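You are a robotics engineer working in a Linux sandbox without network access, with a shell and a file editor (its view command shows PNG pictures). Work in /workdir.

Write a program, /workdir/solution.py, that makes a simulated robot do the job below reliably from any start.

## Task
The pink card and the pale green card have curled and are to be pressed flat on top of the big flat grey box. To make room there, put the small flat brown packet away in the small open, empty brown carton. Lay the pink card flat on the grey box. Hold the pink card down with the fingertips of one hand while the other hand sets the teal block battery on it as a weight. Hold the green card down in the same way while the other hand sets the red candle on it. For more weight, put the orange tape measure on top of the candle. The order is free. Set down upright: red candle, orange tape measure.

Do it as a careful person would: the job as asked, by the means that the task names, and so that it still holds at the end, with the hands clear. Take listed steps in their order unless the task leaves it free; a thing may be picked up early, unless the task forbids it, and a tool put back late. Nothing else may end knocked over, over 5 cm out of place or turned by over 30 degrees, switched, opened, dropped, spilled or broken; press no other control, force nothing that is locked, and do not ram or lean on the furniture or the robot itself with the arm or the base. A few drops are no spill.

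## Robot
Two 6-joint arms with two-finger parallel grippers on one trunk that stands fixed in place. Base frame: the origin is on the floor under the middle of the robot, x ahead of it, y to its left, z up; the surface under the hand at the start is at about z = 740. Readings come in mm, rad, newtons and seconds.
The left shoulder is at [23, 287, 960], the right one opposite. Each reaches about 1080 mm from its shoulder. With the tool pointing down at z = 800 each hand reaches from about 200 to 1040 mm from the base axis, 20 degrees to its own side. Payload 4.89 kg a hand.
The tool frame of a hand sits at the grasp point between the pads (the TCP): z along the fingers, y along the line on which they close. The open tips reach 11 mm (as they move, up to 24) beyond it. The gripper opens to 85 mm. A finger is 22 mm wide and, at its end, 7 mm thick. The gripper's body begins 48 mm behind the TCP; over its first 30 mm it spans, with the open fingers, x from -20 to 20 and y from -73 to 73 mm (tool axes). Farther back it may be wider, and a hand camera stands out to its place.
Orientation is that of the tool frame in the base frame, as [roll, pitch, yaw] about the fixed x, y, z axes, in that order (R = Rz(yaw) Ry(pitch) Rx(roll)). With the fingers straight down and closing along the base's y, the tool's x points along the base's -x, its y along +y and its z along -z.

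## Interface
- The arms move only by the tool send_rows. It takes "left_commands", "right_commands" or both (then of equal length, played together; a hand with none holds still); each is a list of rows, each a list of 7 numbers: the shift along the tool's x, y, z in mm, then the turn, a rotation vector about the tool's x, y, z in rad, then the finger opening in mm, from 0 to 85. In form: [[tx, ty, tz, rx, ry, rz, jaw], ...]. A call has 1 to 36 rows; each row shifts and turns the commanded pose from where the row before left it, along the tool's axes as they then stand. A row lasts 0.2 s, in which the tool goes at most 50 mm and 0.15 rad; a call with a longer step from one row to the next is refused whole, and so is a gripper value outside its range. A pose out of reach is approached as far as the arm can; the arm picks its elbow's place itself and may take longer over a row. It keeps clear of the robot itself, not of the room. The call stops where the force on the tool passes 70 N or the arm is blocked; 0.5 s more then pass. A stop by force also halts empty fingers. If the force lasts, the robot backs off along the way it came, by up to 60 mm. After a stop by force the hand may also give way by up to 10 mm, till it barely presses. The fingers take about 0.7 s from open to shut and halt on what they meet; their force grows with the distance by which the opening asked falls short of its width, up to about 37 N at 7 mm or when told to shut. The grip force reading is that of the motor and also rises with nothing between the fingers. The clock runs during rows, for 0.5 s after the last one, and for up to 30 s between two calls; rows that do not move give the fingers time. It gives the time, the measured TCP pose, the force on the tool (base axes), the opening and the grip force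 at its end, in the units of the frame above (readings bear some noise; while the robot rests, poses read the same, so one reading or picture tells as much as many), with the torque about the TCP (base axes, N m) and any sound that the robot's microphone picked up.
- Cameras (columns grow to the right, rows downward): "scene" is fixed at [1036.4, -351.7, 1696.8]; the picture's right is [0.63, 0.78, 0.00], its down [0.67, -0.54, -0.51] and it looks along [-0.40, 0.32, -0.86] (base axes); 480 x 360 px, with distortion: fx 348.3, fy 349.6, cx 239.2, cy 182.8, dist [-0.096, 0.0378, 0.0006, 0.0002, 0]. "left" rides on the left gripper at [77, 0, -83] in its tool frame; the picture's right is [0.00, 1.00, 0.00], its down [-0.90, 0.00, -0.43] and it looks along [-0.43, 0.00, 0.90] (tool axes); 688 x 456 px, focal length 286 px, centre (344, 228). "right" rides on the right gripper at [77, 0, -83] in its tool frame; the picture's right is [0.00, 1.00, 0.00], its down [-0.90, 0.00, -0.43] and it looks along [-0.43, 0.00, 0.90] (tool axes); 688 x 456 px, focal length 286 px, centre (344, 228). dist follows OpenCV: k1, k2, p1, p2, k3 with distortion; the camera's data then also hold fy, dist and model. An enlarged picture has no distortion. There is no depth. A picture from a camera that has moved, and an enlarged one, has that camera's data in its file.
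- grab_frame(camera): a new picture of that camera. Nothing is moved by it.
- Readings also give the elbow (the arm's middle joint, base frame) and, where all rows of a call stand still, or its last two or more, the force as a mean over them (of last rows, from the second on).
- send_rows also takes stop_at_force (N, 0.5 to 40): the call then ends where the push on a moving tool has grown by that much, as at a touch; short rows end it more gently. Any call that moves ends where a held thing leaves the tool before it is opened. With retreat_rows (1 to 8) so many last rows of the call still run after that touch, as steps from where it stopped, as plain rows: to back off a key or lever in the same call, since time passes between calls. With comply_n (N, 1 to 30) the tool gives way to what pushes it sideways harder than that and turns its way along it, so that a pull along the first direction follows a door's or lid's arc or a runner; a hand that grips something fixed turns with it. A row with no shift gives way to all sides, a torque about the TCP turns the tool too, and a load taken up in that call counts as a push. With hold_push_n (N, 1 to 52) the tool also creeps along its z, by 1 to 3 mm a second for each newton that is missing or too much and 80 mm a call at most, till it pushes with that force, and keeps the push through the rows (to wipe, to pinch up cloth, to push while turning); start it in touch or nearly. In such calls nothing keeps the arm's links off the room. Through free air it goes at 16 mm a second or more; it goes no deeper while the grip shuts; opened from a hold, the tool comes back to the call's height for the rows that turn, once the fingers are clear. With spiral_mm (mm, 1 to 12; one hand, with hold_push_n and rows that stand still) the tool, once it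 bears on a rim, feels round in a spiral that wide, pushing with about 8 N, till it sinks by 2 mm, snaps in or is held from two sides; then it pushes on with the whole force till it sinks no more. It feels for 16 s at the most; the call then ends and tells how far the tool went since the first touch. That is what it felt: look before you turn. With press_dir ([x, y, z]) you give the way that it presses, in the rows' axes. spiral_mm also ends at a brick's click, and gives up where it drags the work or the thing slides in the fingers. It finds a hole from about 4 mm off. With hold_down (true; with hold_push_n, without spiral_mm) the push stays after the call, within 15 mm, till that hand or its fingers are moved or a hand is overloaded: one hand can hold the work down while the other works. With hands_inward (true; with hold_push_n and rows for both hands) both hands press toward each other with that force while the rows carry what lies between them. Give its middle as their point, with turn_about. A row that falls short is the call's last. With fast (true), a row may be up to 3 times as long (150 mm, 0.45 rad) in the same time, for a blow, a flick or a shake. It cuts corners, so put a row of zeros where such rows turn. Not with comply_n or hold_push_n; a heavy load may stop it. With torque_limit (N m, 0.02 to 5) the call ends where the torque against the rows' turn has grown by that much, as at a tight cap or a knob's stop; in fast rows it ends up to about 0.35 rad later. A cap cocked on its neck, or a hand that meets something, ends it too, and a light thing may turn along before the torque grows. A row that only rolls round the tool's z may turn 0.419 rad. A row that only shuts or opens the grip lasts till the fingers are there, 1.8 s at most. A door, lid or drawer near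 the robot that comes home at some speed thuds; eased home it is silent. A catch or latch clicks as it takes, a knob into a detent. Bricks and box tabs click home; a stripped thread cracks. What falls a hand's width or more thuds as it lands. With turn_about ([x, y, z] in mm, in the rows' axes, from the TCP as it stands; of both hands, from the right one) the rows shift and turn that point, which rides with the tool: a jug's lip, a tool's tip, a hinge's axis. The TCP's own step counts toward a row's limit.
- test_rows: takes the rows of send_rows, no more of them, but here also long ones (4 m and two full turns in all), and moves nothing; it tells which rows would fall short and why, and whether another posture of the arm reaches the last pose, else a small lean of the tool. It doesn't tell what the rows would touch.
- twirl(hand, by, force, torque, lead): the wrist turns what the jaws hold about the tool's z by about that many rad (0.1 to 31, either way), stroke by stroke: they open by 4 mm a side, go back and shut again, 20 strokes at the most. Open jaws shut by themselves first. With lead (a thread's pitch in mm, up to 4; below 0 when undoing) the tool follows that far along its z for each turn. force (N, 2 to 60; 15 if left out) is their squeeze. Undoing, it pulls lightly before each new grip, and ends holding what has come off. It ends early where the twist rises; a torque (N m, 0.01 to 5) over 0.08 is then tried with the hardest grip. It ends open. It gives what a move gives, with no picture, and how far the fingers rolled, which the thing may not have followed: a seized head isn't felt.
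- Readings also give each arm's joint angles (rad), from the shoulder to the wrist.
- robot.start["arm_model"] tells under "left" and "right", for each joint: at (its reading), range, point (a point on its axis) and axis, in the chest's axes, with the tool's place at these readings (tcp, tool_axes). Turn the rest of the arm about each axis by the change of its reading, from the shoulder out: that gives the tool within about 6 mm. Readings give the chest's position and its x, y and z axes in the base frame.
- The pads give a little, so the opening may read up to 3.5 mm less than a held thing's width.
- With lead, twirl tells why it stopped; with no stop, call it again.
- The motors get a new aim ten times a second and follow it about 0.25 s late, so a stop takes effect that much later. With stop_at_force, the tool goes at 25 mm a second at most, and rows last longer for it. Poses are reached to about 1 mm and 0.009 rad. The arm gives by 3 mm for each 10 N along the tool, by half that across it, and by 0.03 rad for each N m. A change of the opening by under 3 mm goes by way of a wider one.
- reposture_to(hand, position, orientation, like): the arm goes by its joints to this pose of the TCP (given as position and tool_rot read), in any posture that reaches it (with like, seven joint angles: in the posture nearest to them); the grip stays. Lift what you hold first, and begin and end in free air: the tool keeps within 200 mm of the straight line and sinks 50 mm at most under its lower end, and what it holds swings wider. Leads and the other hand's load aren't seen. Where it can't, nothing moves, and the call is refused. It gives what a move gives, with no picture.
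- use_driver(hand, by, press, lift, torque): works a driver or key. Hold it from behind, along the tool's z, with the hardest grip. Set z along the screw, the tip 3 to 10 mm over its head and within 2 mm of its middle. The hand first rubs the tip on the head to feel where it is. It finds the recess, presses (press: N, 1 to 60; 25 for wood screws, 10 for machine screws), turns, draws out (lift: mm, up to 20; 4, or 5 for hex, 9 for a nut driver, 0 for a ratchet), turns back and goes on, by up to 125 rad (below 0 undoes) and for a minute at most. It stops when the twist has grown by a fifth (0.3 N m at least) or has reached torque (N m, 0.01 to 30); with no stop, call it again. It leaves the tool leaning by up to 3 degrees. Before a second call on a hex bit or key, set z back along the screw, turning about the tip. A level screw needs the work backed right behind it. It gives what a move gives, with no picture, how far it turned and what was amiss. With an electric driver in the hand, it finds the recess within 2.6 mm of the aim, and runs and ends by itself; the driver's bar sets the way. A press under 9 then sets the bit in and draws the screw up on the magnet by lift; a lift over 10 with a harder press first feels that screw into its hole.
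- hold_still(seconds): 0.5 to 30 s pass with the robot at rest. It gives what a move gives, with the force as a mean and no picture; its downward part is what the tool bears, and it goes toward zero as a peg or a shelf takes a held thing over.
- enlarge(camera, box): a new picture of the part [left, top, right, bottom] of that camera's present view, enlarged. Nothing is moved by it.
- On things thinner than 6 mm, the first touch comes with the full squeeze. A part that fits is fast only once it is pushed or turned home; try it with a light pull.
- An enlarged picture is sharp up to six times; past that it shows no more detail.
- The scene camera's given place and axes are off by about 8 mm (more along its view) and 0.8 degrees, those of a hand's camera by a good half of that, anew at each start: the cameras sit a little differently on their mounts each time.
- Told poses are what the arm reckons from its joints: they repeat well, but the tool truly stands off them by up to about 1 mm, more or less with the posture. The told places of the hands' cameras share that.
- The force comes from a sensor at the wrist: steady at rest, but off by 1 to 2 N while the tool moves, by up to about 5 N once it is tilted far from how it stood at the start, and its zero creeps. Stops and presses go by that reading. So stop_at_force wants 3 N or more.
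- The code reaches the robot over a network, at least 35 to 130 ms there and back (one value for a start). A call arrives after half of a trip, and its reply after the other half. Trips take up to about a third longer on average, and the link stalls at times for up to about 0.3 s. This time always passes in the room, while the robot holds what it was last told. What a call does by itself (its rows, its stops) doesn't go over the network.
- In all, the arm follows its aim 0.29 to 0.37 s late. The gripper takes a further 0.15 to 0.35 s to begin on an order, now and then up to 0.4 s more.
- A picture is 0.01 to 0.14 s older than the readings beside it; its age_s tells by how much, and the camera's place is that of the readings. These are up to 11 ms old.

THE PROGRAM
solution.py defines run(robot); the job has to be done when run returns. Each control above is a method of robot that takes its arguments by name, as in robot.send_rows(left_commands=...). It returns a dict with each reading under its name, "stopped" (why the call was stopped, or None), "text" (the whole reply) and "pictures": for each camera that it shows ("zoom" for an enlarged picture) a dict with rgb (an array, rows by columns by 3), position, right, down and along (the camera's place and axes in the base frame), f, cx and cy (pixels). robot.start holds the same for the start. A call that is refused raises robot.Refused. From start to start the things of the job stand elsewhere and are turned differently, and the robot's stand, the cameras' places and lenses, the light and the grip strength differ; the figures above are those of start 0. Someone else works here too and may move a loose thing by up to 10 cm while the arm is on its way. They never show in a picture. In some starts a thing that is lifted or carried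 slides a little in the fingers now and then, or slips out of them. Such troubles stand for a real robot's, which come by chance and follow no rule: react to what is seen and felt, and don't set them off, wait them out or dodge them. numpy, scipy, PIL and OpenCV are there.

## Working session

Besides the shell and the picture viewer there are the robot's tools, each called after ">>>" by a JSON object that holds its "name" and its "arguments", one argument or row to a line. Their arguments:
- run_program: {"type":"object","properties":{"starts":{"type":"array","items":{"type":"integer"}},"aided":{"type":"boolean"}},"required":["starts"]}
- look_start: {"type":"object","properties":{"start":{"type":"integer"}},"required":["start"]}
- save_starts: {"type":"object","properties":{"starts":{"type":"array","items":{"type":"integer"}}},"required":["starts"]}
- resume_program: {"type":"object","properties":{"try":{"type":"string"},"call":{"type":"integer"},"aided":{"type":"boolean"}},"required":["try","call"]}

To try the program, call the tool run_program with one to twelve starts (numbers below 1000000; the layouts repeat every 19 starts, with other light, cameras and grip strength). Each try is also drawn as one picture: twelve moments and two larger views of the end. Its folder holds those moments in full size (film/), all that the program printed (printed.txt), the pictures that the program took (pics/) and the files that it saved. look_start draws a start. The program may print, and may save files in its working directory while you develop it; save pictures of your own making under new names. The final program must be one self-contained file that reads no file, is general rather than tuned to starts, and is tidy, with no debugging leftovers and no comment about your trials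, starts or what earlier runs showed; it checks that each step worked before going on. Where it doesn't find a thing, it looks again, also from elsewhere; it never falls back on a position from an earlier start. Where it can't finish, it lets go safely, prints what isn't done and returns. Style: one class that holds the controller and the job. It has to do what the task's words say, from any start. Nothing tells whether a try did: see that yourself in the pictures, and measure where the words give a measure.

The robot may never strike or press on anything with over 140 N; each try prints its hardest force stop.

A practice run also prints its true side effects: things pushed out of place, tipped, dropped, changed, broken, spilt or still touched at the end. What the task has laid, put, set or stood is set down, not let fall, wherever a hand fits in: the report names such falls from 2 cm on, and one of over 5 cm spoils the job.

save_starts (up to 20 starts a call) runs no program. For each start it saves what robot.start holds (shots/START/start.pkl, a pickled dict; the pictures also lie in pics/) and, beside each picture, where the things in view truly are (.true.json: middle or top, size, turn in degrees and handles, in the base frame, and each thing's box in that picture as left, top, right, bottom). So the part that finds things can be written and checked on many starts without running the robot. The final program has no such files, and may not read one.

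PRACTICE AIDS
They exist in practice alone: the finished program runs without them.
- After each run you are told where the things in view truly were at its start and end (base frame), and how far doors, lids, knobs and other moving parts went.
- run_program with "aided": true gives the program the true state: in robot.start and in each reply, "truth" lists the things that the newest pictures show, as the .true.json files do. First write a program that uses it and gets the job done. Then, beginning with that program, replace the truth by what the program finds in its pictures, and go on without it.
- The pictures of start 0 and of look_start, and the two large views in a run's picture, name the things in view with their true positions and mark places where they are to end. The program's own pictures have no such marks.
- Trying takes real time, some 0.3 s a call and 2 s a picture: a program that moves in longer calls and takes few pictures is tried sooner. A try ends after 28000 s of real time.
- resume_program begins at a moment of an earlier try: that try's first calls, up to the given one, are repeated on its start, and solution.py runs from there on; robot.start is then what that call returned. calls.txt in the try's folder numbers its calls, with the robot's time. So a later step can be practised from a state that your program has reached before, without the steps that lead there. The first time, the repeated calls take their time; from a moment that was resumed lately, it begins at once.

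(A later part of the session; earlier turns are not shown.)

```bash
cd /workdir; sed -n 400,790p dev/core.py
```

```text
        """A straight move that has to arrive."""
        stopped = self.line(hand, goal, step)
        if stopped:
            self.snag(hand, stopped)

    def set_jaw(self, hand, opening):
        self.jaw[hand] = float(np.clip(opening, 0, 85))
        return self.send({hand: self.tool(hand)[None]})

    def sample(self, hand, route, step):
        """Postures along straight stretches in joint space, no more than a row apart."""
        dense = np.vstack([np.linspace(a, b, 80) for a, b in zip(route, route[1:])])
        poses = self.links(hand, dense)[-1]
        moves = inv(poses[:-1]) @ poses[1:]
        effort = np.max([norm(moves[:, :3, 3], axis=1) / step,
                         Rotation.from_matrix(moves[:, :3, :3]).magnitude() / (0.003 * step),
                         np.abs(np.diff(dense, axis=0)).max(1) / (0.004 * step)], 0)
        along = np.r_[0, np.cumsum(effort + 1e-9)]
        marks = np.linspace(0, along[-1], int(along[-1]) + 2)
        return np.stack([np.interp(marks, along, column) for column in dense.T], -1)

    def price(self, hand, start, end, joining=True):
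        """The cost of a straight stretch in joint space.

        It may be tight only while it leads out of a tight start or, when joining, into a tight end.
        A wrist that passes straight gets more room, and a load is kept low and over the table.
        """
        q, loaded = self.sample(hand, [start, end], 20.0), bool(self.held[hand])
        gap = max(self.gap(hand), 0 if loaded else self.jaw[hand])
        spare = 7 + 35 * np.exp(-(q[:, 4:5] / 0.25) ** 2)
        risks = self.risk(hand, q, gap, others=self.body(OTHER[hand]), spare=spare, loaded=loaded)
        allowed = np.maximum(np.minimum.accumulate(risks), joining * np.minimum.accumulate(risks[::-1])[::-1])
        if (risks > np.maximum(1.15 * allowed, 1)).any():
            return np.inf
        x, _, z = (self.load_balls(hand, q)[..., :3].mean(1) if loaded else self.links(hand, q)[-1][:, :3, 3]).T
        exposure = loaded * (np.maximum(z - BOX_TOP, 0) / 20 + np.maximum(self.front - x, 0) / 4) + np.maximum(z - 1350, 0) / 30
        return (1 + 10 * np.minimum(risks, 2) ** 2 + 10 * self.wariness(hand, q) + exposure).sum()

    def detours(self, hand, q):
        """Postures with the tool drawn back, lifted, drawn in or swung up from this one."""
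        pose, (low, high) = self.links(hand, q)[-1], self.limits[hand].T
        inward = SHOULDER[:2] * (1, SIDE[hand]) - pose[:2, 3]
        back, up = combinations([0, 0.25], [35, 70, 105, 160, 240, 340])
        poses = np.vstack([shift(*np.outer(inward, back), up) @ pose, pose @ shift(z=[-60])])
        postures = [*self.solve(hand, poses, np.sign(q[4])), *(q - (0, k, 0, k, 0, 0) for k in (0.3, 0.7))]
        return [p for p in postures if np.all((low < p) & (p < high)) and np.abs(p - q).max() < 1.5]

    def shorten(self, hand, way):
        """The cheapest way through some of the corners and midpoints of a way, with its cost."""
        stops = way[:1] + [q for a, b in zip(way, way[1:]) for q in ((a + b) / 2, b)]
        best = [(0.0, stops[:1])]
        for q in stops[1:]:
            best.append(min([(cost + self.price(hand, part[-1], q), part + [q]) for cost, part in best], key=COST))
        return best[-1] if best[-1][0] < np.inf else (np.inf, way)

    def route(self, hand, goal, search=True):
        """Corner postures of a clear way to a goal posture, or None.

        Ways grow from both ends by plain detours and, if none of them join and a search is wanted, at random.
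        """
        def grow(tree, cost, way, q):
            cost += self.price(hand, way[-1], q, joining=False)
            if cost < np.inf:
                tree.append((cost, way + [q]))
            return cost < np.inf

        def join(outs, backs, tries):
            pairs = [(first + last + 25 * np.abs(out[-1] - back[-1])[:3].sum(), first + last, out, back)
                     for (first, out), (last, back) in product(outs, backs)]
            for _, cost, out, back in sorted(pairs, key=COST)[:tries]:
                cost += self.price(hand, out[-1], back[-1])
                if cost < np.inf:
                    yield cost, out + back[::-1]

        trees = [(0.0, [self.joints(hand)])], [(0.0, [goal])]
        for tree in trees:
            for q in self.detours(hand, tree[0][1][0]):
                grow(tree, *tree[0], q)
        found, chance = list(islice(join(*trees, 200), 12)), np.random.default_rng(0)
        low, high = self.limits[hand].T
        for k in range(600 if search and not found else 0):
            tree, other = trees[k % 2], trees[1 - k % 2]
            cost, way = min([tree[i] for i in chance.integers(len(tree), size=2)], key=COST)
            offset = chance.normal((0, -0.1, 0, 0, 0, 0), (0.4, 0.3, 0.4, 0.6, 0.5, 0.8)) + (other[0][1][0] - way[-1]) / 3
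            if grow(tree, cost, way, np.clip(way[-1] + chance.uniform(0.1, 1) * offset, low + 0.05, high - 0.05)):
                ends = (other, tree[-1:]) if k % 2 else (tree[-1:], other)
                found += [self.shorten(hand, way) for _, way in islice(join(*ends, 3), 1)]
            if len(found) == 4:
                break
        return min(found, key=COST)[1] if found else None

    def travel(self, hand, goal, then=(), alone=False):
        """Takes an arm to a posture by a clear way.

        Unless it is to go alone, the other arm first makes room for it and for the postures in then.
        """
        other, needed, way = OTHER[hand], np.vstack([goal, *then]), None
        direct = self.sample(hand, [self.joints(hand), goal], 60.0) if self.held[hand] else needed
        if alone or self.apart(hand, np.vstack([direct, needed])) > 35:
            way = self.route(hand, goal, search=alone)
        for mover in () if alone else (other, hand, other):
            if way is None:
                self.make_way(mover, needed if mover == other else None)
                way = self.route(hand, goal) if self.apart(hand, needed) > 20 else None
        if way is None:
            self.snags[hand].append(goal)
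            raise RuntimeError(f"there is no clear way for the {hand} arm")
        self.follow(hand, way)

    def apart(self, hand, postures):
        """The least gap between an arm in these postures and the other as it stands."""
        return ball_distance(bulky(self.balls(hand, postures, 85.0)), self.body(OTHER[hand])).min()

    def make_way(self, hand, needed=None):
        """Draws an arm back to its own side, well clear of the postures that the other needs.

        A load goes no farther than it has to.
        """
        other, loaded = OTHER[hand], bool(self.held[hand])
        if loaded:
            x, y, z, yaw = combinations([-90, 0, 90], [0, 80, 160, 260], [0, 70, 140, 240], [-0.8, 0, 0.8])
            poses = turn(2, yaw) @ self.tool(hand)
            poses[:, :3, 3] = self.tool(hand)[:3, 3] + np.c_[x, SIDE[hand] * y, z]
            penalty = norm([x, y, 1.5 * z], axis=0) / 250 + np.maximum(self.front - poses[:, 0, 3], 0) / 20
        else:
            x, y, z, yaw = combinations([280, 380, 480], np.arange(250, 800, 110), [1020, 1140, 1260], np.arange(-2, 3) * 0.8)
            poses, penalty = shift(x, SIDE[hand] * y, z) @ pointing(yaw, 0), np.abs(y - 450) / 1000
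        postures = [self.joints(other)] if needed is None else self.sample(other, [self.joints(other), *needed], 120.0)
        swept = bulky(self.balls(other, np.array(postures)))[:, SHOULDER_END:FINGERS + 4].reshape(-1, 4)
        options = self.rate(hand, poses[None], self.gap(hand), penalty, spare=8.0 if loaded else 25.0, loaded=loaded)
        spots = [(cost + np.exp((60 - ball_distance(bulky(self.balls(hand, q[0]))[SHOULDER_END:], swept).min()) / 25), q[0])
                 for cost, _, q in options[:150]]
        spots = [q for _, q in sorted(spots, key=COST)]
        for q, search in [(q, False) for q in spots[:5]] + [(q, True) for q in spots[:2]]:
            way = self.route(hand, q, search)
            if way is not None:
                self.follow(hand, way)
                return

    def follow(self, hand, way):
        """Runs a way in rows, slowly with a load."""
        q = self.sample(hand, way, 20.0 if self.held[hand] else 40.0)[1:]
        stopped = self.send({hand: self.links(hand, q)[-1]})
        if stopped or np.abs(self.joints(hand) - q[-1]).max() > 0.15:
            self.snag(hand, stopped or "it took another posture")

    # ---------------------------------------------------------------- pictures

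    def snap(self, hand):
        """A picture of a hand's camera, with its pose and the pixels that the robot leaves free."""
        return self.as_view(hand, self.robot.grab_frame(camera=hand)["pictures"][hand])

    def as_view(self, hand, picture):
        told = np.eye(4)
        told[:3] = np.stack([picture[key] for key in ("right", "down", "along", "position")], 1)
        lens = np.array([[picture["f"], 0, picture["cx"] - 0.5], [0, picture["f"], picture["cy"] - 0.5], [0, 0, 1]])
        view = dict(hand=hand, rgb=picture["rgb"], told=told, pose=told @ self.mount[hand], lens=lens, blobs={})
        hidden = np.zeros(view["rgb"].shape[:2], np.uint8)
        for balls, own in ((self.balls(hand)[FINGERS:], True), (self.balls(OTHER[hand]), False)):
            pixels, depths = self.project(view, balls[:, :3])
            for pixel, depth, radius in zip(pixels, depths, balls[:, 3]):
                if depth > radius:
                    cv2.circle(hidden, pixel.astype(int).tolist(), int(lens[0, 0] * (1.1 * radius + 3) / depth), 1, -1)
            if own:
                hidden = np.maximum.accumulate(hidden, axis=0)
                hidden[-32:] = 1
        view["free"] = 1 - hidden
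        view["inner"] = cv2.erode(view["free"], np.ones((7, 7)), borderType=cv2.BORDER_CONSTANT, borderValue=0)
        return view

    @staticmethod
    def project(view, points):
        """Pixels and depths of points."""
        seen = (points - view["pose"][:3, 3]) @ view["pose"][:3, :3] @ view["lens"].T
        return seen[..., :2] / np.maximum(seen[..., 2:], 1), seen[..., 2]

    @staticmethod
    def ground(view, pixel, height):
        """Where the ray of a pixel meets a height."""
        ray = view["pose"][:3, :3] @ inv(view["lens"]) @ np.r_[pixel, 1]
        return view["pose"][:3, 3] + ray * (height - view["pose"][2, 3]) / min(ray[2], -1e-3)

    def balance(self, hand, views):
        """Takes what is nearly grey in a camera's pictures as its white."""
        pixels = np.vstack([view["rgb"][::6, ::6].reshape(-1, 3) for view in views]).astype(float)
        top = pixels.max(1)
        grey = pixels[(np.ptp(pixels, axis=1) < 0.28 * top) & (top > 70) & (top < 245)]
        self.white[hand] = np.median(grey / grey.mean(1, keepdims=True), 0) * np.median(grey)

    def shades(self, view, rgb):
        """Hue, saturation and brightness of pixels of a view."""
        hsv = cv2.cvtColor((rgb / self.white[view["hand"]]).astype(np.float32), cv2.COLOR_RGB2HSV)
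        hsv[..., 0] = (hsv[..., 0] + 130) % 360 - 130
        return hsv

    def coloured(self, view, colour):
        """The free pixels within ranges of hue, saturation and brightness."""
        if "hsv" not in view:
            view["hsv"] = self.shades(view, cv2.GaussianBlur(view["rgb"].astype(np.float32), (0, 0), 1.0))
        low, high = np.array(colour, float).T
        return cv2.inRange(view["hsv"], low, high) & view["free"]

    @staticmethod
    def probe(image, pixels):
        """An image's values at a grid of pixels."""
        return cv2.remap(image, pixels.astype(np.float32), None, cv2.INTER_LINEAR)

    def blobs(self, view, name):
        """Outlines of the patches that have a thing's colour."""
        if name not in view["blobs"]:
            mask = cv2.morphologyEx(self.coloured(view, THINGS[name]["colour"]), cv2.MORPH_OPEN, np.ones((3, 3)))
            mask = cv2.morphologyEx(mask, cv2.MORPH_CLOSE, np.ones((5, 5)))
            outlines = cv2.findContours(mask, cv2.RETR_EXTERNAL, cv2.CHAIN_APPROX_NONE)[0]
            view["blobs"][name] = [outline[:, 0] for outline in outlines if cv2.contourArea(outline) > 30]
        return view["blobs"][name]

    # ---------------------------------------------------------------- finding things

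    def rim(self, view, points, solids):
        """Points spread round the outline of a convex shape, as far as a view shows it, and the outward normals."""
        pixels, depth = self.project(view, points)
        if depth.min() < 25:
            return points[:0], pixels[:0]
        ring = cv2.convexHull(pixels.astype(np.float32), returnPoints=False)[:, 0]
        ring = np.r_[ring, ring[0]]
        sides = np.diff(pixels[ring], axis=0)
        ends = np.r_[0, np.cumsum(norm(sides, axis=1))]
        marks = (np.arange(RIM_POINTS) + 0.5) / RIM_POINTS * ends[-1]
        rim = np.stack([np.interp(marks, ends, column) for column in points[ring].T], -1)
        normals = sides[np.searchsorted(ends, marks) - 1, ::-1] * (1, -1)
        shown = self.probe(view["inner"], self.project(view, rim)[0][None])[0] > 0
        shown &= ~screened(view["pose"][:3, 3], rim, solids)
        return rim[shown], normals[shown] / norm(normals[shown], axis=1)[:, None]

    def trace(self, view, name, pose, reach, solids):
        """Searches across a thing's outline for where its hue really ends.

        Returns a row for each point: its place, the outward direction, how far out the edge is, how plain it is
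        (0 to 1), and how far off it may well be.
        """
        points, normals = self.rim(view, place(pose, corners(name)), solids)
        if not len(points):
            return np.zeros((0, 9))
        pixels, depth = self.project(view, points)
        scale = depth / view["lens"][0, 0]
        steps = np.linspace(-1, 1, 41) * np.maximum(1.25 * reach / scale, 12)[:, None]
        grid = pixels[:, None] + steps[..., None] * normals[:, None]
        grid = grid[:, :, None] + np.arange(-1, 2)[:, None] * (normals[:, None, None, ::-1] * (1.5, -1.5))
        colours = self.probe(view["rgb"], grid.reshape(len(points), -1, 2)).reshape(grid.shape[:3] + (3,)).mean(2)
        hue, saturation, light = np.moveaxis(self.shades(view, colours), -1, 0)
        (low, high), (faint, _), _ = THINGS[name]["colour"]
        tint = saturation * light / (light + 0.08) * np.clip(1 - np.maximum(low - hue, hue - high) / 8, 0, 1)
        contrast = (tint[:, 2:-6] - tint[:, 6:-2]) / (tint[:, 8:] + 0.03 + faint / 4)
        contrast = np.maximum(contrast, 0) * self.probe(view["inner"], grid[:, 4:-4, 1])
        offsets = steps[:, 4:-4] * scale[:, None]
        found = np.arange(len(points)), (np.sqrt(contrast) / (1 + (1.5 * offsets / reach) ** 2)).argmax(1)
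        outward = np.c_[normals, -((pixels - view["lens"][:2, 2]) * normals).sum(1) / view["lens"][0, 0]]
        return np.c_[points, outward @ view["pose"][:3, :3].T, offsets[found],
                     np.clip(2.5 * contrast[found] - 0.5, 0, 1), 2.0 + 1.2 * scale]

    def fit(self, name, views, pose, spread, axes=np.eye(3), slack=25.0):
        """Fits a thing's outline to the views, shifting and turning it by about spread along the axes.

        Returns the merit, up to 0.4 for each view in which all of the outline lies on an edge, and the pose.
        """
        loads = {load[0]: self.tool(hand) @ inv(load[1]) for hand, load in self.held.items() if load}
        solids = self.solids({other: where for other, where in {**self.at, **loads}.items() if other != name})
        frame, x = shift(*pose[:3, 3]), np.zeros(6)
        frame[:3, :3] = axes
        rest = inv(frame) @ pose
        for reach in np.geomspace(slack, 5, 7) if np.any(spread) else ():
            rows = np.vstack([self.trace(view, name, pose, reach, solids) for view in views])
            points, outward, (offsets, plain, doubt) = rows[:, :3], rows[:, 3:6], rows[:, 6:].T
            slopes = np.c_[outward @ axes, np.cross(points - pose[:3, 3], outward) @ axes] * spread
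            wanted = offsets + slopes @ x
            for width in (reach, reach / 2, reach / 3, reach / 3):
                weighted = slopes.T * plain / doubt ** 2 / (1 + ((wanted - slopes @ x) / width) ** 2) ** 2
                x = np.linalg.solve(weighted @ slopes + np.eye(6), weighted @ wanted)
            pose = frame @ screw(x * spread) @ rest
        merit = 0.0
        for view in views:
            offsets, plain, doubt = self.trace(view, name, pose, 6.0, solids)[:, 6:].T
            merit += max((plain / (1 + (offsets / doubt) ** 4) - 0.6).sum() / RIM_POINTS, -0.1)
        return merit, pose

    def on_box(self, point, margin=0.0):
        return bool((np.abs(place(inv(self.box), [point])[0, :2]) < BOX[:2] / 2 - margin).all())

    @staticmethod
    def rests(name):
        """The ways a thing may rest: its axes, the height of its middle, and whether it is on the box."""
        sides = {"candle": (1,), "battery": (1, 0), "tape measure": (1, 0)}.get(name, ())
        size = np.array(THINGS[name]["size"])
        ways = [(axes, level + np.abs(axes[2, :3]) @ size / 2, level > TABLE)
                for axes in (np.eye(4), *(turn(axis, np.pi / 2) for axis in sides)) for level in (TABLE, BOX_TOP)]
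        if name == "tape measure":
            ways.append((np.eye(4), BOX_TOP + THINGS["candle"]["size"][2] + 1 + size[2] / 2, True))
        if name == "pink card":
            ways.append((turn(1, 1e-3), BOX_TOP + 20, False))
        return ways

    @staticmethod
    def freedom(name, pose):
        """How far a fit may shift and turn a thing: only a card that lies askew may leave its level."""
        if name == "pink card" and pose[2, 2] < 1 - 1e-9:
            return 30, 30, 25, 0.2, 0.2, 0.8
        return 30, 30, 0, 0, 0, 0 if name == "candle" and pose[2, 2] > 0.9 else 0.8

    def guesses(self, name, views, near):
        """Where the patches of a thing's colour suggest it may rest: the middle and the axes."""
        size, found = np.array(THINGS[name]["size"], float), []
        for axes, height, boxed in self.rests(name):
            spots = []
            for view in views:
                for blob in self.blobs(view, name):
                    spot = self.ground(view, (blob.min(0) + blob.max(0)) / 2, height)
                    scale = self.project(view, spot)[1] / view["lens"][0, 0]
                    area = cv2.contourArea(cv2.convexHull(blob)) * scale ** 2
                    within = norm(spot[:2] - self.centre) < 900 if near is None else norm(spot[:2] - near[:2, 3]) < 250
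                    if within and 0.2 < area * size.min() / size.prod() < 2.6:
                        spots += [spot] if self.box is None or self.on_box(spot) == boxed else []
            spots = np.reshape(spots, (-1, 3))
            for _ in range(3):
                if len(spots):
                    close = norm(spots[:, None] - spots, axis=-1) < 28
                    group = close[close.sum(1).argmax()]
                    found.append((group.sum(), np.median(spots[group], 0), axes))
                    spots = spots[~group]
        return [(spot, axes) for count, spot, axes in found if count > 0.3 * max(map(COST, found))]

    def locate(self, name, views, near=None, least=0.3):
        """Finds a thing in the views, with more than the least merit, and notes its pose; returns that merit or 0."""
        best = (least, None)
        for spot, axes in self.guesses(name, views, near):
            chosen = [view for view in views if (np.abs(self.project(view, spot)[0] / view["lens"][:2, 2] - 1) < 1.1).all()]
            chosen = sorted(chosen, key=lambda view: norm(view["pose"][:3, 3] - spot))[:6]
            spread = self.freedom(name, axes)
            for yaw in np.arange(4 if spread[5] else 1) * np.pi / 4 if chosen else ():
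                merit, pose = self.fit(name, chosen, shift(*spot) @ turn(2, yaw) @ axes, spread, slack=32.0)
                likely = 1.0 if axes[2, 2] == 1 else 0.95 if name in self.origin or "card" in name else 0.6
                best = max(best, (likely * merit, pose), key=COST)
        if best[1] is None:
            return 0.0
        self.at[name] = self.right_way_up(name, best[1], views, near)
        return best[0]

    def right_way_up(self, name, pose, views, before):
        """A lying thing's pose with z toward its top: the candle's wick, or else the end that fell forward."""
        def wick(pose):
            middle = place(pose, [(0, 0, THINGS[name]["size"][2] / 2 + 6)])[0]
            for view in views:
                pixel, depth = self.project(view, middle)
                grid = pixel + np.mgrid[-9:10, -9:10].T * 0.7 * view["lens"][0, 0] / max(depth, 30)
                light = self.probe(view["rgb"], grid).max(2) + np.float32(20)
                yield (1 - light / cv2.morphologyEx(light, cv2.MORPH_CLOSE, np.ones((7, 7))))[4:-4, 4:-4].max()

        def evidence(pose):
            forward = 0 if before is None else pose[:3, 2] @ (pose[:3, 3] - place(before, [(0, 0, -200)])[0])
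            return 0.08 * np.sign(forward) + (sum(wick(pose)) if name == "candle" else 0)

        return pose if pose[2, 2] > 0.5 else max(pose, pose @ turn(0, np.pi), key=evidence)

    def track(self, name, views, trust=0.08):
        """Corrects a thing's pose from new views, or finds it nearby; returns the merit, or 0 if it is not seen."""
        known = self.at[name]
        merit, pose = self.fit(name, views, known, self.freedom(name, known))
        if merit > 0.1:
            self.at[name] = self.right_way_up(name, pose, views, known)
        return self.locate(name, views, known, max(merit + trust, 0.17)) or merit * (merit > 0.1)

    def overhead(self, view, image, xs, ys, height):
        """An image of a view laid on a level grid, and the weight that it deserves there."""
        pixels, depth = self.project(view, np.stack(np.broadcast_arrays(xs[:, None], ys, height), -1))
        u, v = np.moveaxis(pixels.astype(np.float32), -1, 0)
        weight = cv2.remap(view["inner"], u, v, cv2.INTER_NEAREST) * (depth > 50) / np.maximum(depth, 50) ** 2
        return cv2.remap(image, u, v, cv2.INTER_LINEAR), weight

    def rectangle(self, views, size, height, middle, reach, yaws):
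        """The level rectangle near a point whose sides lie best on edges in the views: its pose and score."""
        cell, (long, across) = 2.0, np.round(np.asarray(size[:2]) / 4).astype(int)
        span = int((reach + norm(size[:2]) / 2) / cell) + 2
        steps = np.arange(-span, span + 1) * cell
        edges, total = 0.0, 1e-12
        for view in views:
            light = np.log(view["rgb"].astype(np.float32).mean(2) + 12)
            image, weight = self.overhead(view, light, middle[0] + steps, middle[1] + steps, height)
            gx, gy = np.gradient(cv2.GaussianBlur(image, (0, 0), 0.8))
            edges = edges + np.stack([gx * gx, gx * gy, gy * gy], -1) * (weight / (gx * gx + gy * gy + 9e-4))[..., None]
            total = total + weight[..., None]
        edges, best = (edges / total).astype(np.float32), (-1.0, None)
        inside = np.hypot(steps[:, None], steps) <= reach
```

```bash
cd /workdir; sed -n 790,1160p dev/core.py
```

```text
        inside = np.hypot(steps[:, None], steps) <= reach
        for yaw in yaws:
            c, s = np.cos(yaw), np.sin(yaw)
            level = cv2.warpAffine(edges, cv2.getRotationMatrix2D((span, span), -np.degrees(yaw), 1), edges.shape[:2])
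            ends = cv2.blur(level @ np.float32([c * c, 2 * c * s, s * s]), (2 * across + 1, 1))
            sides = cv2.blur(level @ np.float32([s * s, -2 * c * s, c * c]), (1, 2 * long + 1))
            score = sum(np.sqrt(np.roll(ends, k * long, 0).clip(0)) + np.sqrt(np.roll(sides, k * across, 1).clip(0))
                        for k in (-1, 1)) * inside / 4
            i, j = np.unravel_index(score.argmax(), score.shape)
            if score[i, j] > best[0]:
                best = (score[i, j], shift(*middle[:2], height) @ turn(2, yaw) @ shift(steps[i], steps[j]))
        return best[1], best[0]

    def find_carton(self, views):
        """The carton's rim: round a dark brown patch that stays put at the rim's height from every side."""
        xs, ys = np.arange(250, 1100, 10.0), np.arange(-1000, 1000, 10.0)
        laid = [self.overhead(view, self.coloured(view, CARTON_INSIDE), xs, ys, CARTON_RIM) for view in views]
        brown = sum(mask * weight for mask, weight in laid) / (sum(weight for _, weight in laid) + 1e-5)
        peak, rims = cv2.blur(brown, (7, 7)) - cv2.blur(brown, (31, 31)), []
        for _ in range(3):
            i, j = np.unravel_index(peak.argmax(), peak.shape)
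            rims.append(self.rectangle(views, CARTON - WALL, CARTON_RIM, (xs[i], ys[j]), 90, deg(np.arange(0, 180, 3))))
            peak[np.hypot(xs[:, None] - xs[i], ys - ys[j]) < 150] = -1
        return max(rims, key=lambda rim: rim[1])

    # ---------------------------------------------------------------- mapping the table

    def calibrate(self, views):
        """Finds how each camera really sits on its hand, from features that several views share."""
        sift, features, pairs = cv2.SIFT_create(900, contrastThreshold=0.015), [], []
        for view in views:
            points, marks = sift.detectAndCompute(cv2.cvtColor(view["rgb"], cv2.COLOR_RGB2GRAY), view["inner"])
            rays = np.array([(p.pt[0] - 0.25, p.pt[1] - 0.25, 1) for p in points]) @ inv(view["lens"]).T
            features.append((rays / norm(rays, axis=1)[:, None], marks))
        told = np.array([view["told"] for view in views])
        for i, j in product(range(len(views)), repeat=2):
            if i < j and 50 < norm(told[i, :3, 3] - told[j, :3, 3]) < 480:
                pairs += [(i, j, *features[i][0][a.queryIdx], *features[j][0][a.trainIdx])
                          for a, b in cv2.BFMatcher().knnMatch(features[i][1], features[j][1], k=2)
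                          if a.distance < 0.7 * b.distance]
        pairs, spread = np.array(pairs), np.array([4, 4, 4, 0.007, 0.007, 0.007])

        def mounts(x):
            return {hand: screw(six * spread) for hand, six in zip(SIDE, x.reshape(2, 6))}

        def misfit(x, pairs):
            mount = mounts(x)
            first, second = (told @ np.array([mount[view["hand"]] for view in views]))[pairs[:, :2].T.astype(int)]
            a, b = (first[:, :3, :3] @ pairs[:, 2:5, None])[..., 0], (second[:, :3, :3] @ pairs[:, 5:, None])[..., 0]
            across_a, across_b = (np.cross(first[:, :3, 3] - second[:, :3, 3], ray) for ray in (a, b))
            return views[0]["lens"][0, 0] * (across_a * b).sum(1) / np.sqrt((across_a ** 2 + across_b ** 2).sum(1))

        x = np.zeros(12)
        for limit in (5.0, 1.5):
            good = pairs[np.abs(misfit(x, pairs)) < limit]
            x = least_squares(lambda x: np.r_[misfit(x, good), 1.5 * x], x, loss="soft_l1", f_scale=0.5).x
        self.mount = mounts(x)
        for view in views:
            view["pose"] = view["told"] @ self.mount[view["hand"]]

    @staticmethod
    def depth_points(view, neighbours):
        """Points in space for the pixels of a view that its neighbours match at one depth only."""
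        def small(image):
            return cv2.resize(image, None, fx=0.5, fy=0.5, interpolation=cv2.INTER_AREA)

        def mean(image):
            return cv2.blur(image, (5, 5))

        lens = np.array([[0.5, 0, -0.25], [0, 0.5, -0.25], [0, 0, 1]]) @ view["lens"]
        (image, usable), *rest = [(np.sqrt(small(v["rgb"].astype(np.float32).mean(2)) + 4), small(v["inner"]))
                                  for v in [view] + neighbours]
        average = mean(image)
        variance = mean(image * image) - average ** 2 + 0.01
        nearness = np.linspace(1 / 1500, 1 / 150, 110)
        match, count = np.zeros((2, len(nearness)) + image.shape, np.float32)
        for neighbour, (other, valid) in zip(neighbours, rest):
            between = inv(neighbour["pose"]) @ view["pose"]
            for k, near in enumerate(nearness):
                plane = lens @ (between[:3, :3] + np.outer(between[:3, 3], (0, 0, near))) @ inv(lens)
                warped, seen = (cv2.warpPerspective(source, plane, image.shape[::-1], flags=kind | cv2.WARP_INVERSE_MAP)
                                for source, kind in ((other, cv2.INTER_LINEAR), (valid, cv2.INTER_NEAREST)))
                level = mean(warped)
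                alike = 2 * (mean(warped * image) - level * average) / (mean(warped * warped) - level ** 2 + variance)
                match[k] += seen * np.maximum(alike, 0)
                count[k] += seen
        match /= np.maximum(count, 2)
        v, u = np.nonzero((match[1:-1].max(0) > 0.6) & (usable > 0))
        curves = match[:, v, u]
        k = curves[1:-1].argmax(0) + 1
        before, best, after = (curves[k + d, np.arange(len(k))] for d in (-1, 0, 1))
        sure = best - (curves * (np.abs(np.arange(len(nearness))[:, None] - k) > 3)).max(0) > 0.06
        between = np.clip((after - before) / np.maximum(2 * (2 * best - before - after), 1e-6), -0.5, 0.5)
        near = nearness[k] + between * (nearness[1] - nearness[0])
        return place(view["pose"], np.c_[u, v, np.ones(len(u))] @ inv(lens).T / near[:, None])[sure]

    def point_cloud(self, views):
        """Points above the table on which at least three views agree."""
        clouds = []
        for view in views:
            same = [v for v in views if v is not view and v["hand"] == view["hand"]]
            same.sort(key=lambda v: norm(v["pose"][:3, 3] - view["pose"][:3, 3]))
            points = self.depth_points(view, same[:4])
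            cells = (points - MAP_ORIGIN) / MAP_CELL
            clouds.append(points[((cells > (1, 1, 5)) & (cells < np.subtract(MAP_SHAPE, (1, 1, 8)))).all(1)])
        points = np.vstack(clouds)
        points = points[sum(cKDTree(cloud).query(points, distance_upper_bound=8)[0] < 8 for cloud in clouds) >= 3]
        return points[cKDTree(points).query(points, k=[12], distance_upper_bound=15)[0][:, 0] < 15]

    def carton_walls(self, points):
        """The carton's walls in its own frame, and each open flap as a plate from the rim to the edge seen over it."""
        local, walls = place(inv(self.carton), points), []
        for quarter in range(4):
            long, across = CARTON[:2] if quarter % 2 == 0 else CARTON[1::-1]
            rim = turn(2, quarter * np.pi / 2) @ shift(0, (across - WALL) / 2)
            walls.append((rim @ shift(z=-CARTON[2] / 2), (long, WALL, CARTON[2])))
            x, y, z = place(inv(rim), local).T
            over = (np.abs(x) < long / 2 - 25) & (np.abs(y - 15) < 30) & (z > 40) & (z < 130)
            if over.sum() > long:
                out, up = np.median(y[over]), np.median(z[over]) + 5
                walls.append((rim @ shift(0, out / 2, up / 2) @ turn(0, -np.arctan2(out, up)), (long, 8, np.hypot(out, up))))
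        return walls

    def build_map(self, points):
        """Keeps the box and the carton as shapes, and all that is no thing of the job as a distance field."""
        self.walls = self.carton_walls(points)
        known = [(self.box @ shift(z=-BOX[2] / 2 - 10), BOX, 24), (self.box, (*BOX[:2] - 30, 50), 18),
                 (self.carton @ shift(z=-CARTON[2] / 2), CARTON, 24)]
        known += [(self.carton @ pose, size, 20) for pose, size in self.walls]
        known += [(pose, THINGS[name]["size"], 24) for name, pose in self.at.items() if name != "pink card"]
        if "pink card" in self.at:
            known.append((self.at["pink card"] @ shift(self.raised_end() * 75), (30, 120, 160), 16))
        for pose, size, margin in known:
            points = points[box_distance(points, pose, size) > margin]
        cells = np.round((points - MAP_ORIGIN) / MAP_CELL).astype(int)
        count = np.zeros(MAP_SHAPE)
        np.add.at(count, tuple(cells.T), 1)
        low = np.arange(MAP_SHAPE[2]) * MAP_CELL < 135
        count[low & (27 * ndimage.uniform_filter(count, 3) < 55)] = 0
        cluster = ndimage.label(count, np.ones((3, 3, 3)))[0]
        weight = np.bincount(cluster.ravel(), count.ravel())
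        cells = np.argwhere(weight[cluster] >= np.where(low, 200, 45))
        heights = np.full(MAP_SHAPE[:2], -1)
        np.maximum.at(heights, (cells[:, 0], cells[:, 1]), cells[:, 2])
        tall = ndimage.grey_dilation(np.where(heights * MAP_CELL > 280, heights, -1), 3)
        for bridge in ((19, 1), (1, 19)):
            heights = np.maximum(heights, ndimage.grey_erosion(ndimage.grey_closing(tall, bridge), 3))
        self.clutter = MAP_CELL * ndimage.distance_transform_edt(np.arange(MAP_SHAPE[2]) > heights[..., None])

    def move_both(self, goals):
        """Takes both arms at once to postures high over the table."""
        count = max(len(self.sample(hand, [self.joints(hand), q], 42.0)) for hand, q in goals.items()) + 1
        stopped = self.send({hand: self.links(hand, np.linspace(self.joints(hand), q, count)[1:])[-1]
                             for hand, q in goals.items()})
        if stopped:
            raise RuntimeError(f"the arms were stopped while looking round ({stopped})")

    def look_round(self):
        """Takes overlapping pictures of the whole work area from above."""
        views, aside = [], 60 * np.sin(self.rounds * np.array([2.0, 4.5]))
        self.rounds += 1
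        for x, y, z, tilt, yaw in SURVEY:
            goals = {}
            for hand, side in SIDE.items():
                home = np.array([300, side * SHOULDER[1], z])
                spot = np.r_[(x, side * y) + aside + (self.centre - (435, 0)) * (0.6, 0.7), z]
                spots = home + np.linspace(1, 0, 30)[:, None] * (spot - home)
                q = self.solve(hand, shift(*spots.T) @ pointing(side * deg(yaw), deg(tilt)))
                goals[hand] = q[np.argmax(q[:, 2] > 0.45)]
            if self.clutter is not None and not views:
                for hand, q in goals.items():
                    self.travel(hand, q)
            self.move_both(goals)
            views += self.glance()
        return views

    def get_bearings(self):
        """Raises the hands and takes the middle of the work area from a first look."""
        self.move_both({hand: self.solve(hand, shift(z=1250 - self.tool(hand)[2, 3]) @ self.tool(hand))
                        for hand in SIDE})
        views = self.glance()
        for view in views:
            self.balance(view["hand"], [view])
        self.centre = np.array([450.0, np.mean([self.tool(hand)[1, 3] for hand in SIDE])])
        if self.locate("pink card", views):
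            self.centre = self.at["pink card"][:2, 3] + (0, 100)

    def survey(self):
        """Calibrates the cameras, finds everything and maps the clutter."""
        if self.clutter is None:
            self.get_bearings()
        self.understand(self.look_round())

    def understand(self, views):
        for hand in SIDE:
            self.balance(hand, [view for view in views if view["hand"] == hand])
        self.calibrate(views)
        known, self.at, self.box = self.at, {}, None
        on_top = [name for name in ("green card", "packet") if self.locate(name, views)]
        near, reach = (self.at[on_top[0]][:2, 3], 170) if on_top else (self.centre + (250, 0), 350)
        self.box, box_score = self.rectangle(views, BOX, BOX_TOP, near, reach, deg(np.arange(0, 180, 1.5)))
        self.at = {name: known[name] for name in self.done if name in known}
        for name in THINGS:
            if name not in self.done:
                self.locate(name, views)
        self.front = min([pose[0, 3] for pose in (self.box, *self.at.values())]) - 20
        self.carton, carton_score = self.find_carton(views)
        self.build_map(self.point_cloud(views))
        if min(box_score, carton_score) < 0.35:
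            raise RuntimeError("the box or the carton cannot be made out")

    # ---------------------------------------------------------------- looking again

    def glance(self):
        return [self.snap(hand) for hand in SIDE]

    def watch(self, point, hand=None, busy=None, unlike=(), distance=230.0):
        """Aims a free hand's camera at a point, from another side than the views in unlike; returns the hand.

        With busy, the postures that the other arm is about to take, that arm is left alone.
        """
        yaw, tilt, far = combinations(deg(np.arange(0, 360, 30)), deg([-45, -25, 0, 25, 45]), [1.0, 1.5])
        poses = shift(*point) @ pointing(yaw, tilt) @ shift(-50, 0, -CAMERA[2] - far * distance)
        rays = place(poses, [CAMERA])[:, 0] - point
        sight = np.full((len(rays), 5, 4), 15.0)
        sight[..., :3] = point + np.linspace(0.3, 0.9, 5)[:, None] * rays[:, None]
        rays /= norm(rays, axis=1)[:, None]
        penalty = far - rays[:, 2] + 2.0 * (np.min(self.room(sight), (0, 2)) < 0)
        for view in unlike:
            earlier = view["pose"][:3, 3] - point
            penalty += 2 * np.exp(-norm(rays - earlier / norm(earlier), axis=1) / 0.4)
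        others = None
        if busy is not None:
            others = np.vstack([*bulky(self.balls(OTHER[hand], np.asarray(busy))), self.body(OTHER[hand])])
            penalty += 2.0 * (ball_distance(sight, others).min(1) < 0)
        options = [(*option, eye) for eye in ([hand] if hand else SIDE) if not self.held[eye]
                   for option in self.rate(eye, poses[None], 85.0, penalty, others=others, spare=20.0)[:3]]
        for _, _, q, eye in sorted(options, key=COST):
            if busy is None or self.route(eye, q[0], search=False) is not None:
                self.jaw[eye] = 85.0
                self.travel(eye, q[0], alone=busy is not None)
                return eye
        return None

    def find(self, name, enough=0.45):
        """Looks from several sides where a thing was last seen, then from farther off, then everywhere.

        Returns the views that it was found in.
        """
        views, merit = [], 0.0
        for distance in (230.0, 210.0, 310.0, 400.0) if name in self.at else ():
            if merit < enough:
                hand = self.watch(self.at[name][:3, 3], unlike=views, distance=distance)
                views += [self.snap(hand)] if hand else self.glance()
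                merit = self.track(name, views, trust=0.01)
        if not merit and not any(self.held.values()):
            self.at.pop(name, None)
            views = self.look_round()
            merit = self.locate(name, views)
        if not merit:
            raise RuntimeError(f"the {name} cannot be found")
        return views

    def confirm(self, *names):
        """Corrects the poses of things from where the cameras stand, or else looks for them."""
        views = self.glance()
        for name in names:
            if name not in self.at or not self.track(name, views):
                self.find(name, enough=0.25)

    def settle(self, look):
        """Looks, and looks again for as long as something is seen to move; returns how far things have moved."""
        def layout():
            return np.array([pose[:2, 3] for pose in (self.box, self.carton, *self.at.values())])

        first = latest = layout()
        for _ in range(8):
            look()
            earlier, latest = latest, layout()
            if norm(latest - earlier, axis=1).max() < 5:
                break
            self.reading.update(self.robot.hold_still(seconds=0.6))
        return norm(latest - first, axis=1).max()

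    def refit(self, pose, size, views):
        """The rim of the carton or the top of the box, measured anew; it has jumped only if that is plain."""
        yaw, middle = np.arctan2(pose[1, 0], pose[0, 0]), pose[:3, 3]
        near, fits = self.rectangle(views, size, middle[2], middle, 8, yaw + deg(np.arange(-3, 4)))
        far, best = self.rectangle(views, size, middle[2], middle, 110, yaw + deg(np.arange(-30, 31, 2)))
        if best > max(fits + 0.12, 0.55):
            return far
        return near if fits > 0.55 else pose

    def check_grasp(self, hand, views):
        """Corrects where the held thing sits between the fingers, if it has plainly slid or swung."""
        (name, grasp), tool, best = self.held[hand], self.tool(hand), -0.1
        for spread, margin in (((1, 2, 1, 0, 0, 0), 0.1), ((10, 2, 25, 0, 0, 0), 0.07), ((10, 2, 25, 0, 0.3, 0), 0.12)):
            merit, pose = self.fit(name, views, tool @ inv(grasp), spread, tool[:3, :3], 15.0)
            if merit > best + margin:
                best, self.held[hand] = merit, (name, inv(pose) @ tool)
            best = max(best, 0)

    # ---------------------------------------------------------------- choosing grips and landings

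    def raised_end(self):
        """Which way along the pink card its higher end lies."""
        return 1.0 if self.at["pink card"][2, 0] > 0 else -1.0

    def grips(self, name):
        """Ways to grip a thing: tool poses in its frame, the widths gripped, and costs."""
        level, size = stance(name, self.at[name])
        if name == "pink card":
            raised = self.raised_end()
            corner, slant, roll = combinations([-1, 1], deg(np.arange(0, 81, 5)), [-1, 1])
            tips = shift(raised * (size[0] / 2 - 12), corner * (size[1] / 2 - 11), 0.5)
            axes = pointing(np.pi / 2 * (1 + raised) + raised * corner * slant, deg(91)) @ turn(2, roll * np.pi / 2)
            return tips @ axes @ shift(z=-fingertip(0)), np.zeros(len(roll)), 0.3 * np.abs(slant - 0.5)
        tilts = [-50, -40, -30, 30, 35, 40, 50] if name == "packet" else np.arange(-60, 61, 7.5)
        yaws = np.arange(0, 360, {"candle": 10, "packet": 180}.get(name, 90))
        yaw, tilt, higher = combinations(yaws, deg(tilts), [4, 14, 22] if THINGS[name]["size"][2] > 30 else [0])
        width, depth = np.where(np.abs(yaw % 180 - 90) > 30, size[1], size[0]), min(size[2] / 2, 12)
        cost = 0.5 * np.abs(tilt) + 0.5 * (width > size[:2].min()) + (higher / 22) ** 2 / 2
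        if not level[2, 2]:
            cost[(yaw % 90 > 0) | (higher > 4)] = np.inf
            higher = 17 * (width == THINGS["candle"]["size"][2])
        height = np.maximum(3 + depth * np.cos(tilt) + FINGER_HALF_WIDTH * np.abs(np.sin(tilt)) - size[2] / 2, higher)
        along = -30 * np.sign(tilt) * np.cos(deg(yaw)) * (name == "packet")
        poses = level @ shift(along, 0, height) @ pointing(deg(yaw), tilt) @ shift(z=depth - fingertip(width.clip(0, 85)))
        return poses, width, cost

    def opening(self, width):
        """How wide the fingers stand as they come to a thing or leave it."""
        return min(width + 25.0 / self.daring, 85.0) if width else 25.0

    def pick_ways(self, name):
        """For each grip, the tool's poses before the thing, on it, and with it lifted."""
        grip = self.at[name] @ self.grips(name)[0]
        return np.array([grip @ shift(z=-way_in(name)), grip, shift(z=55.0) @ grip])

    def choose_pick(self, name, plan_put):
        """The hand, grip and postures that serve best both for picking a thing up and for putting it down."""
        grasps, widths, penalty = self.grips(name)
        ways, options = self.pick_ways(name), []
        for hand, width in product(SIDE, np.unique(widths)):
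            rated = self.rate(hand, ways, self.opening(width), np.where(widths == width, penalty, np.inf),
                              things=self.without(name), touch=not width)
            options += [(*option, hand) for option in rated]
        best, puts = (np.inf, None), {}
        for cost, option, q, hand in sorted(options, key=COST):
            if cost + min(puts.values(), default=0) / 2 > best[0] - 0.3 and best[1]:
                break
            key = (hand, q[0, 4] > 0, widths[option], *inv(grasps[option])[:3, 2:].round(2).ravel())
            if key not in puts:
                puts[key] = plan_put(hand, grasps[option], widths[option], q[-1])[0]
            if cost + puts[key] < best[0]:
                best = (cost + puts[key], (hand, option, q))
        return best[1]

    @staticmethod
    def put_ways(targets, grasp, lift, way_out):
        """For each target pose of a thing, the tool's poses over it, on the way down, at it and drawn back."""
        down = targets @ grasp
        return np.array([shift(z=lift) @ down, shift(z=lift / 2) @ down, down, down @ shift(z=-way_out)])

    def carton_ways(self, grasp):
        """The packet is too long to lie across the carton and the hand too wide for the other way: it leans."""
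        yaw, slope, lean, along = combinations(deg([-90, 90]), deg([48, 53, 58]), deg(np.arange(-24, 25, 8)), [-24, 0, 24])
        targets = shift(along) @ turn(1, lean) @ turn(2, yaw) @ shift(2) @ turn(1, slope) @ turn(2, np.pi * (grasp[0, 3] > 0))
        lowest = place(targets, corners("packet"))[..., 2].min(1)
        targets = self.carton @ shift(z=WALL - CARTON[2] - lowest) @ targets
        return self.put_ways(targets, grasp, 125.0, 90.0), 2 * np.abs(slope - deg(53)) + np.abs(lean) + np.abs(along) / 200
```

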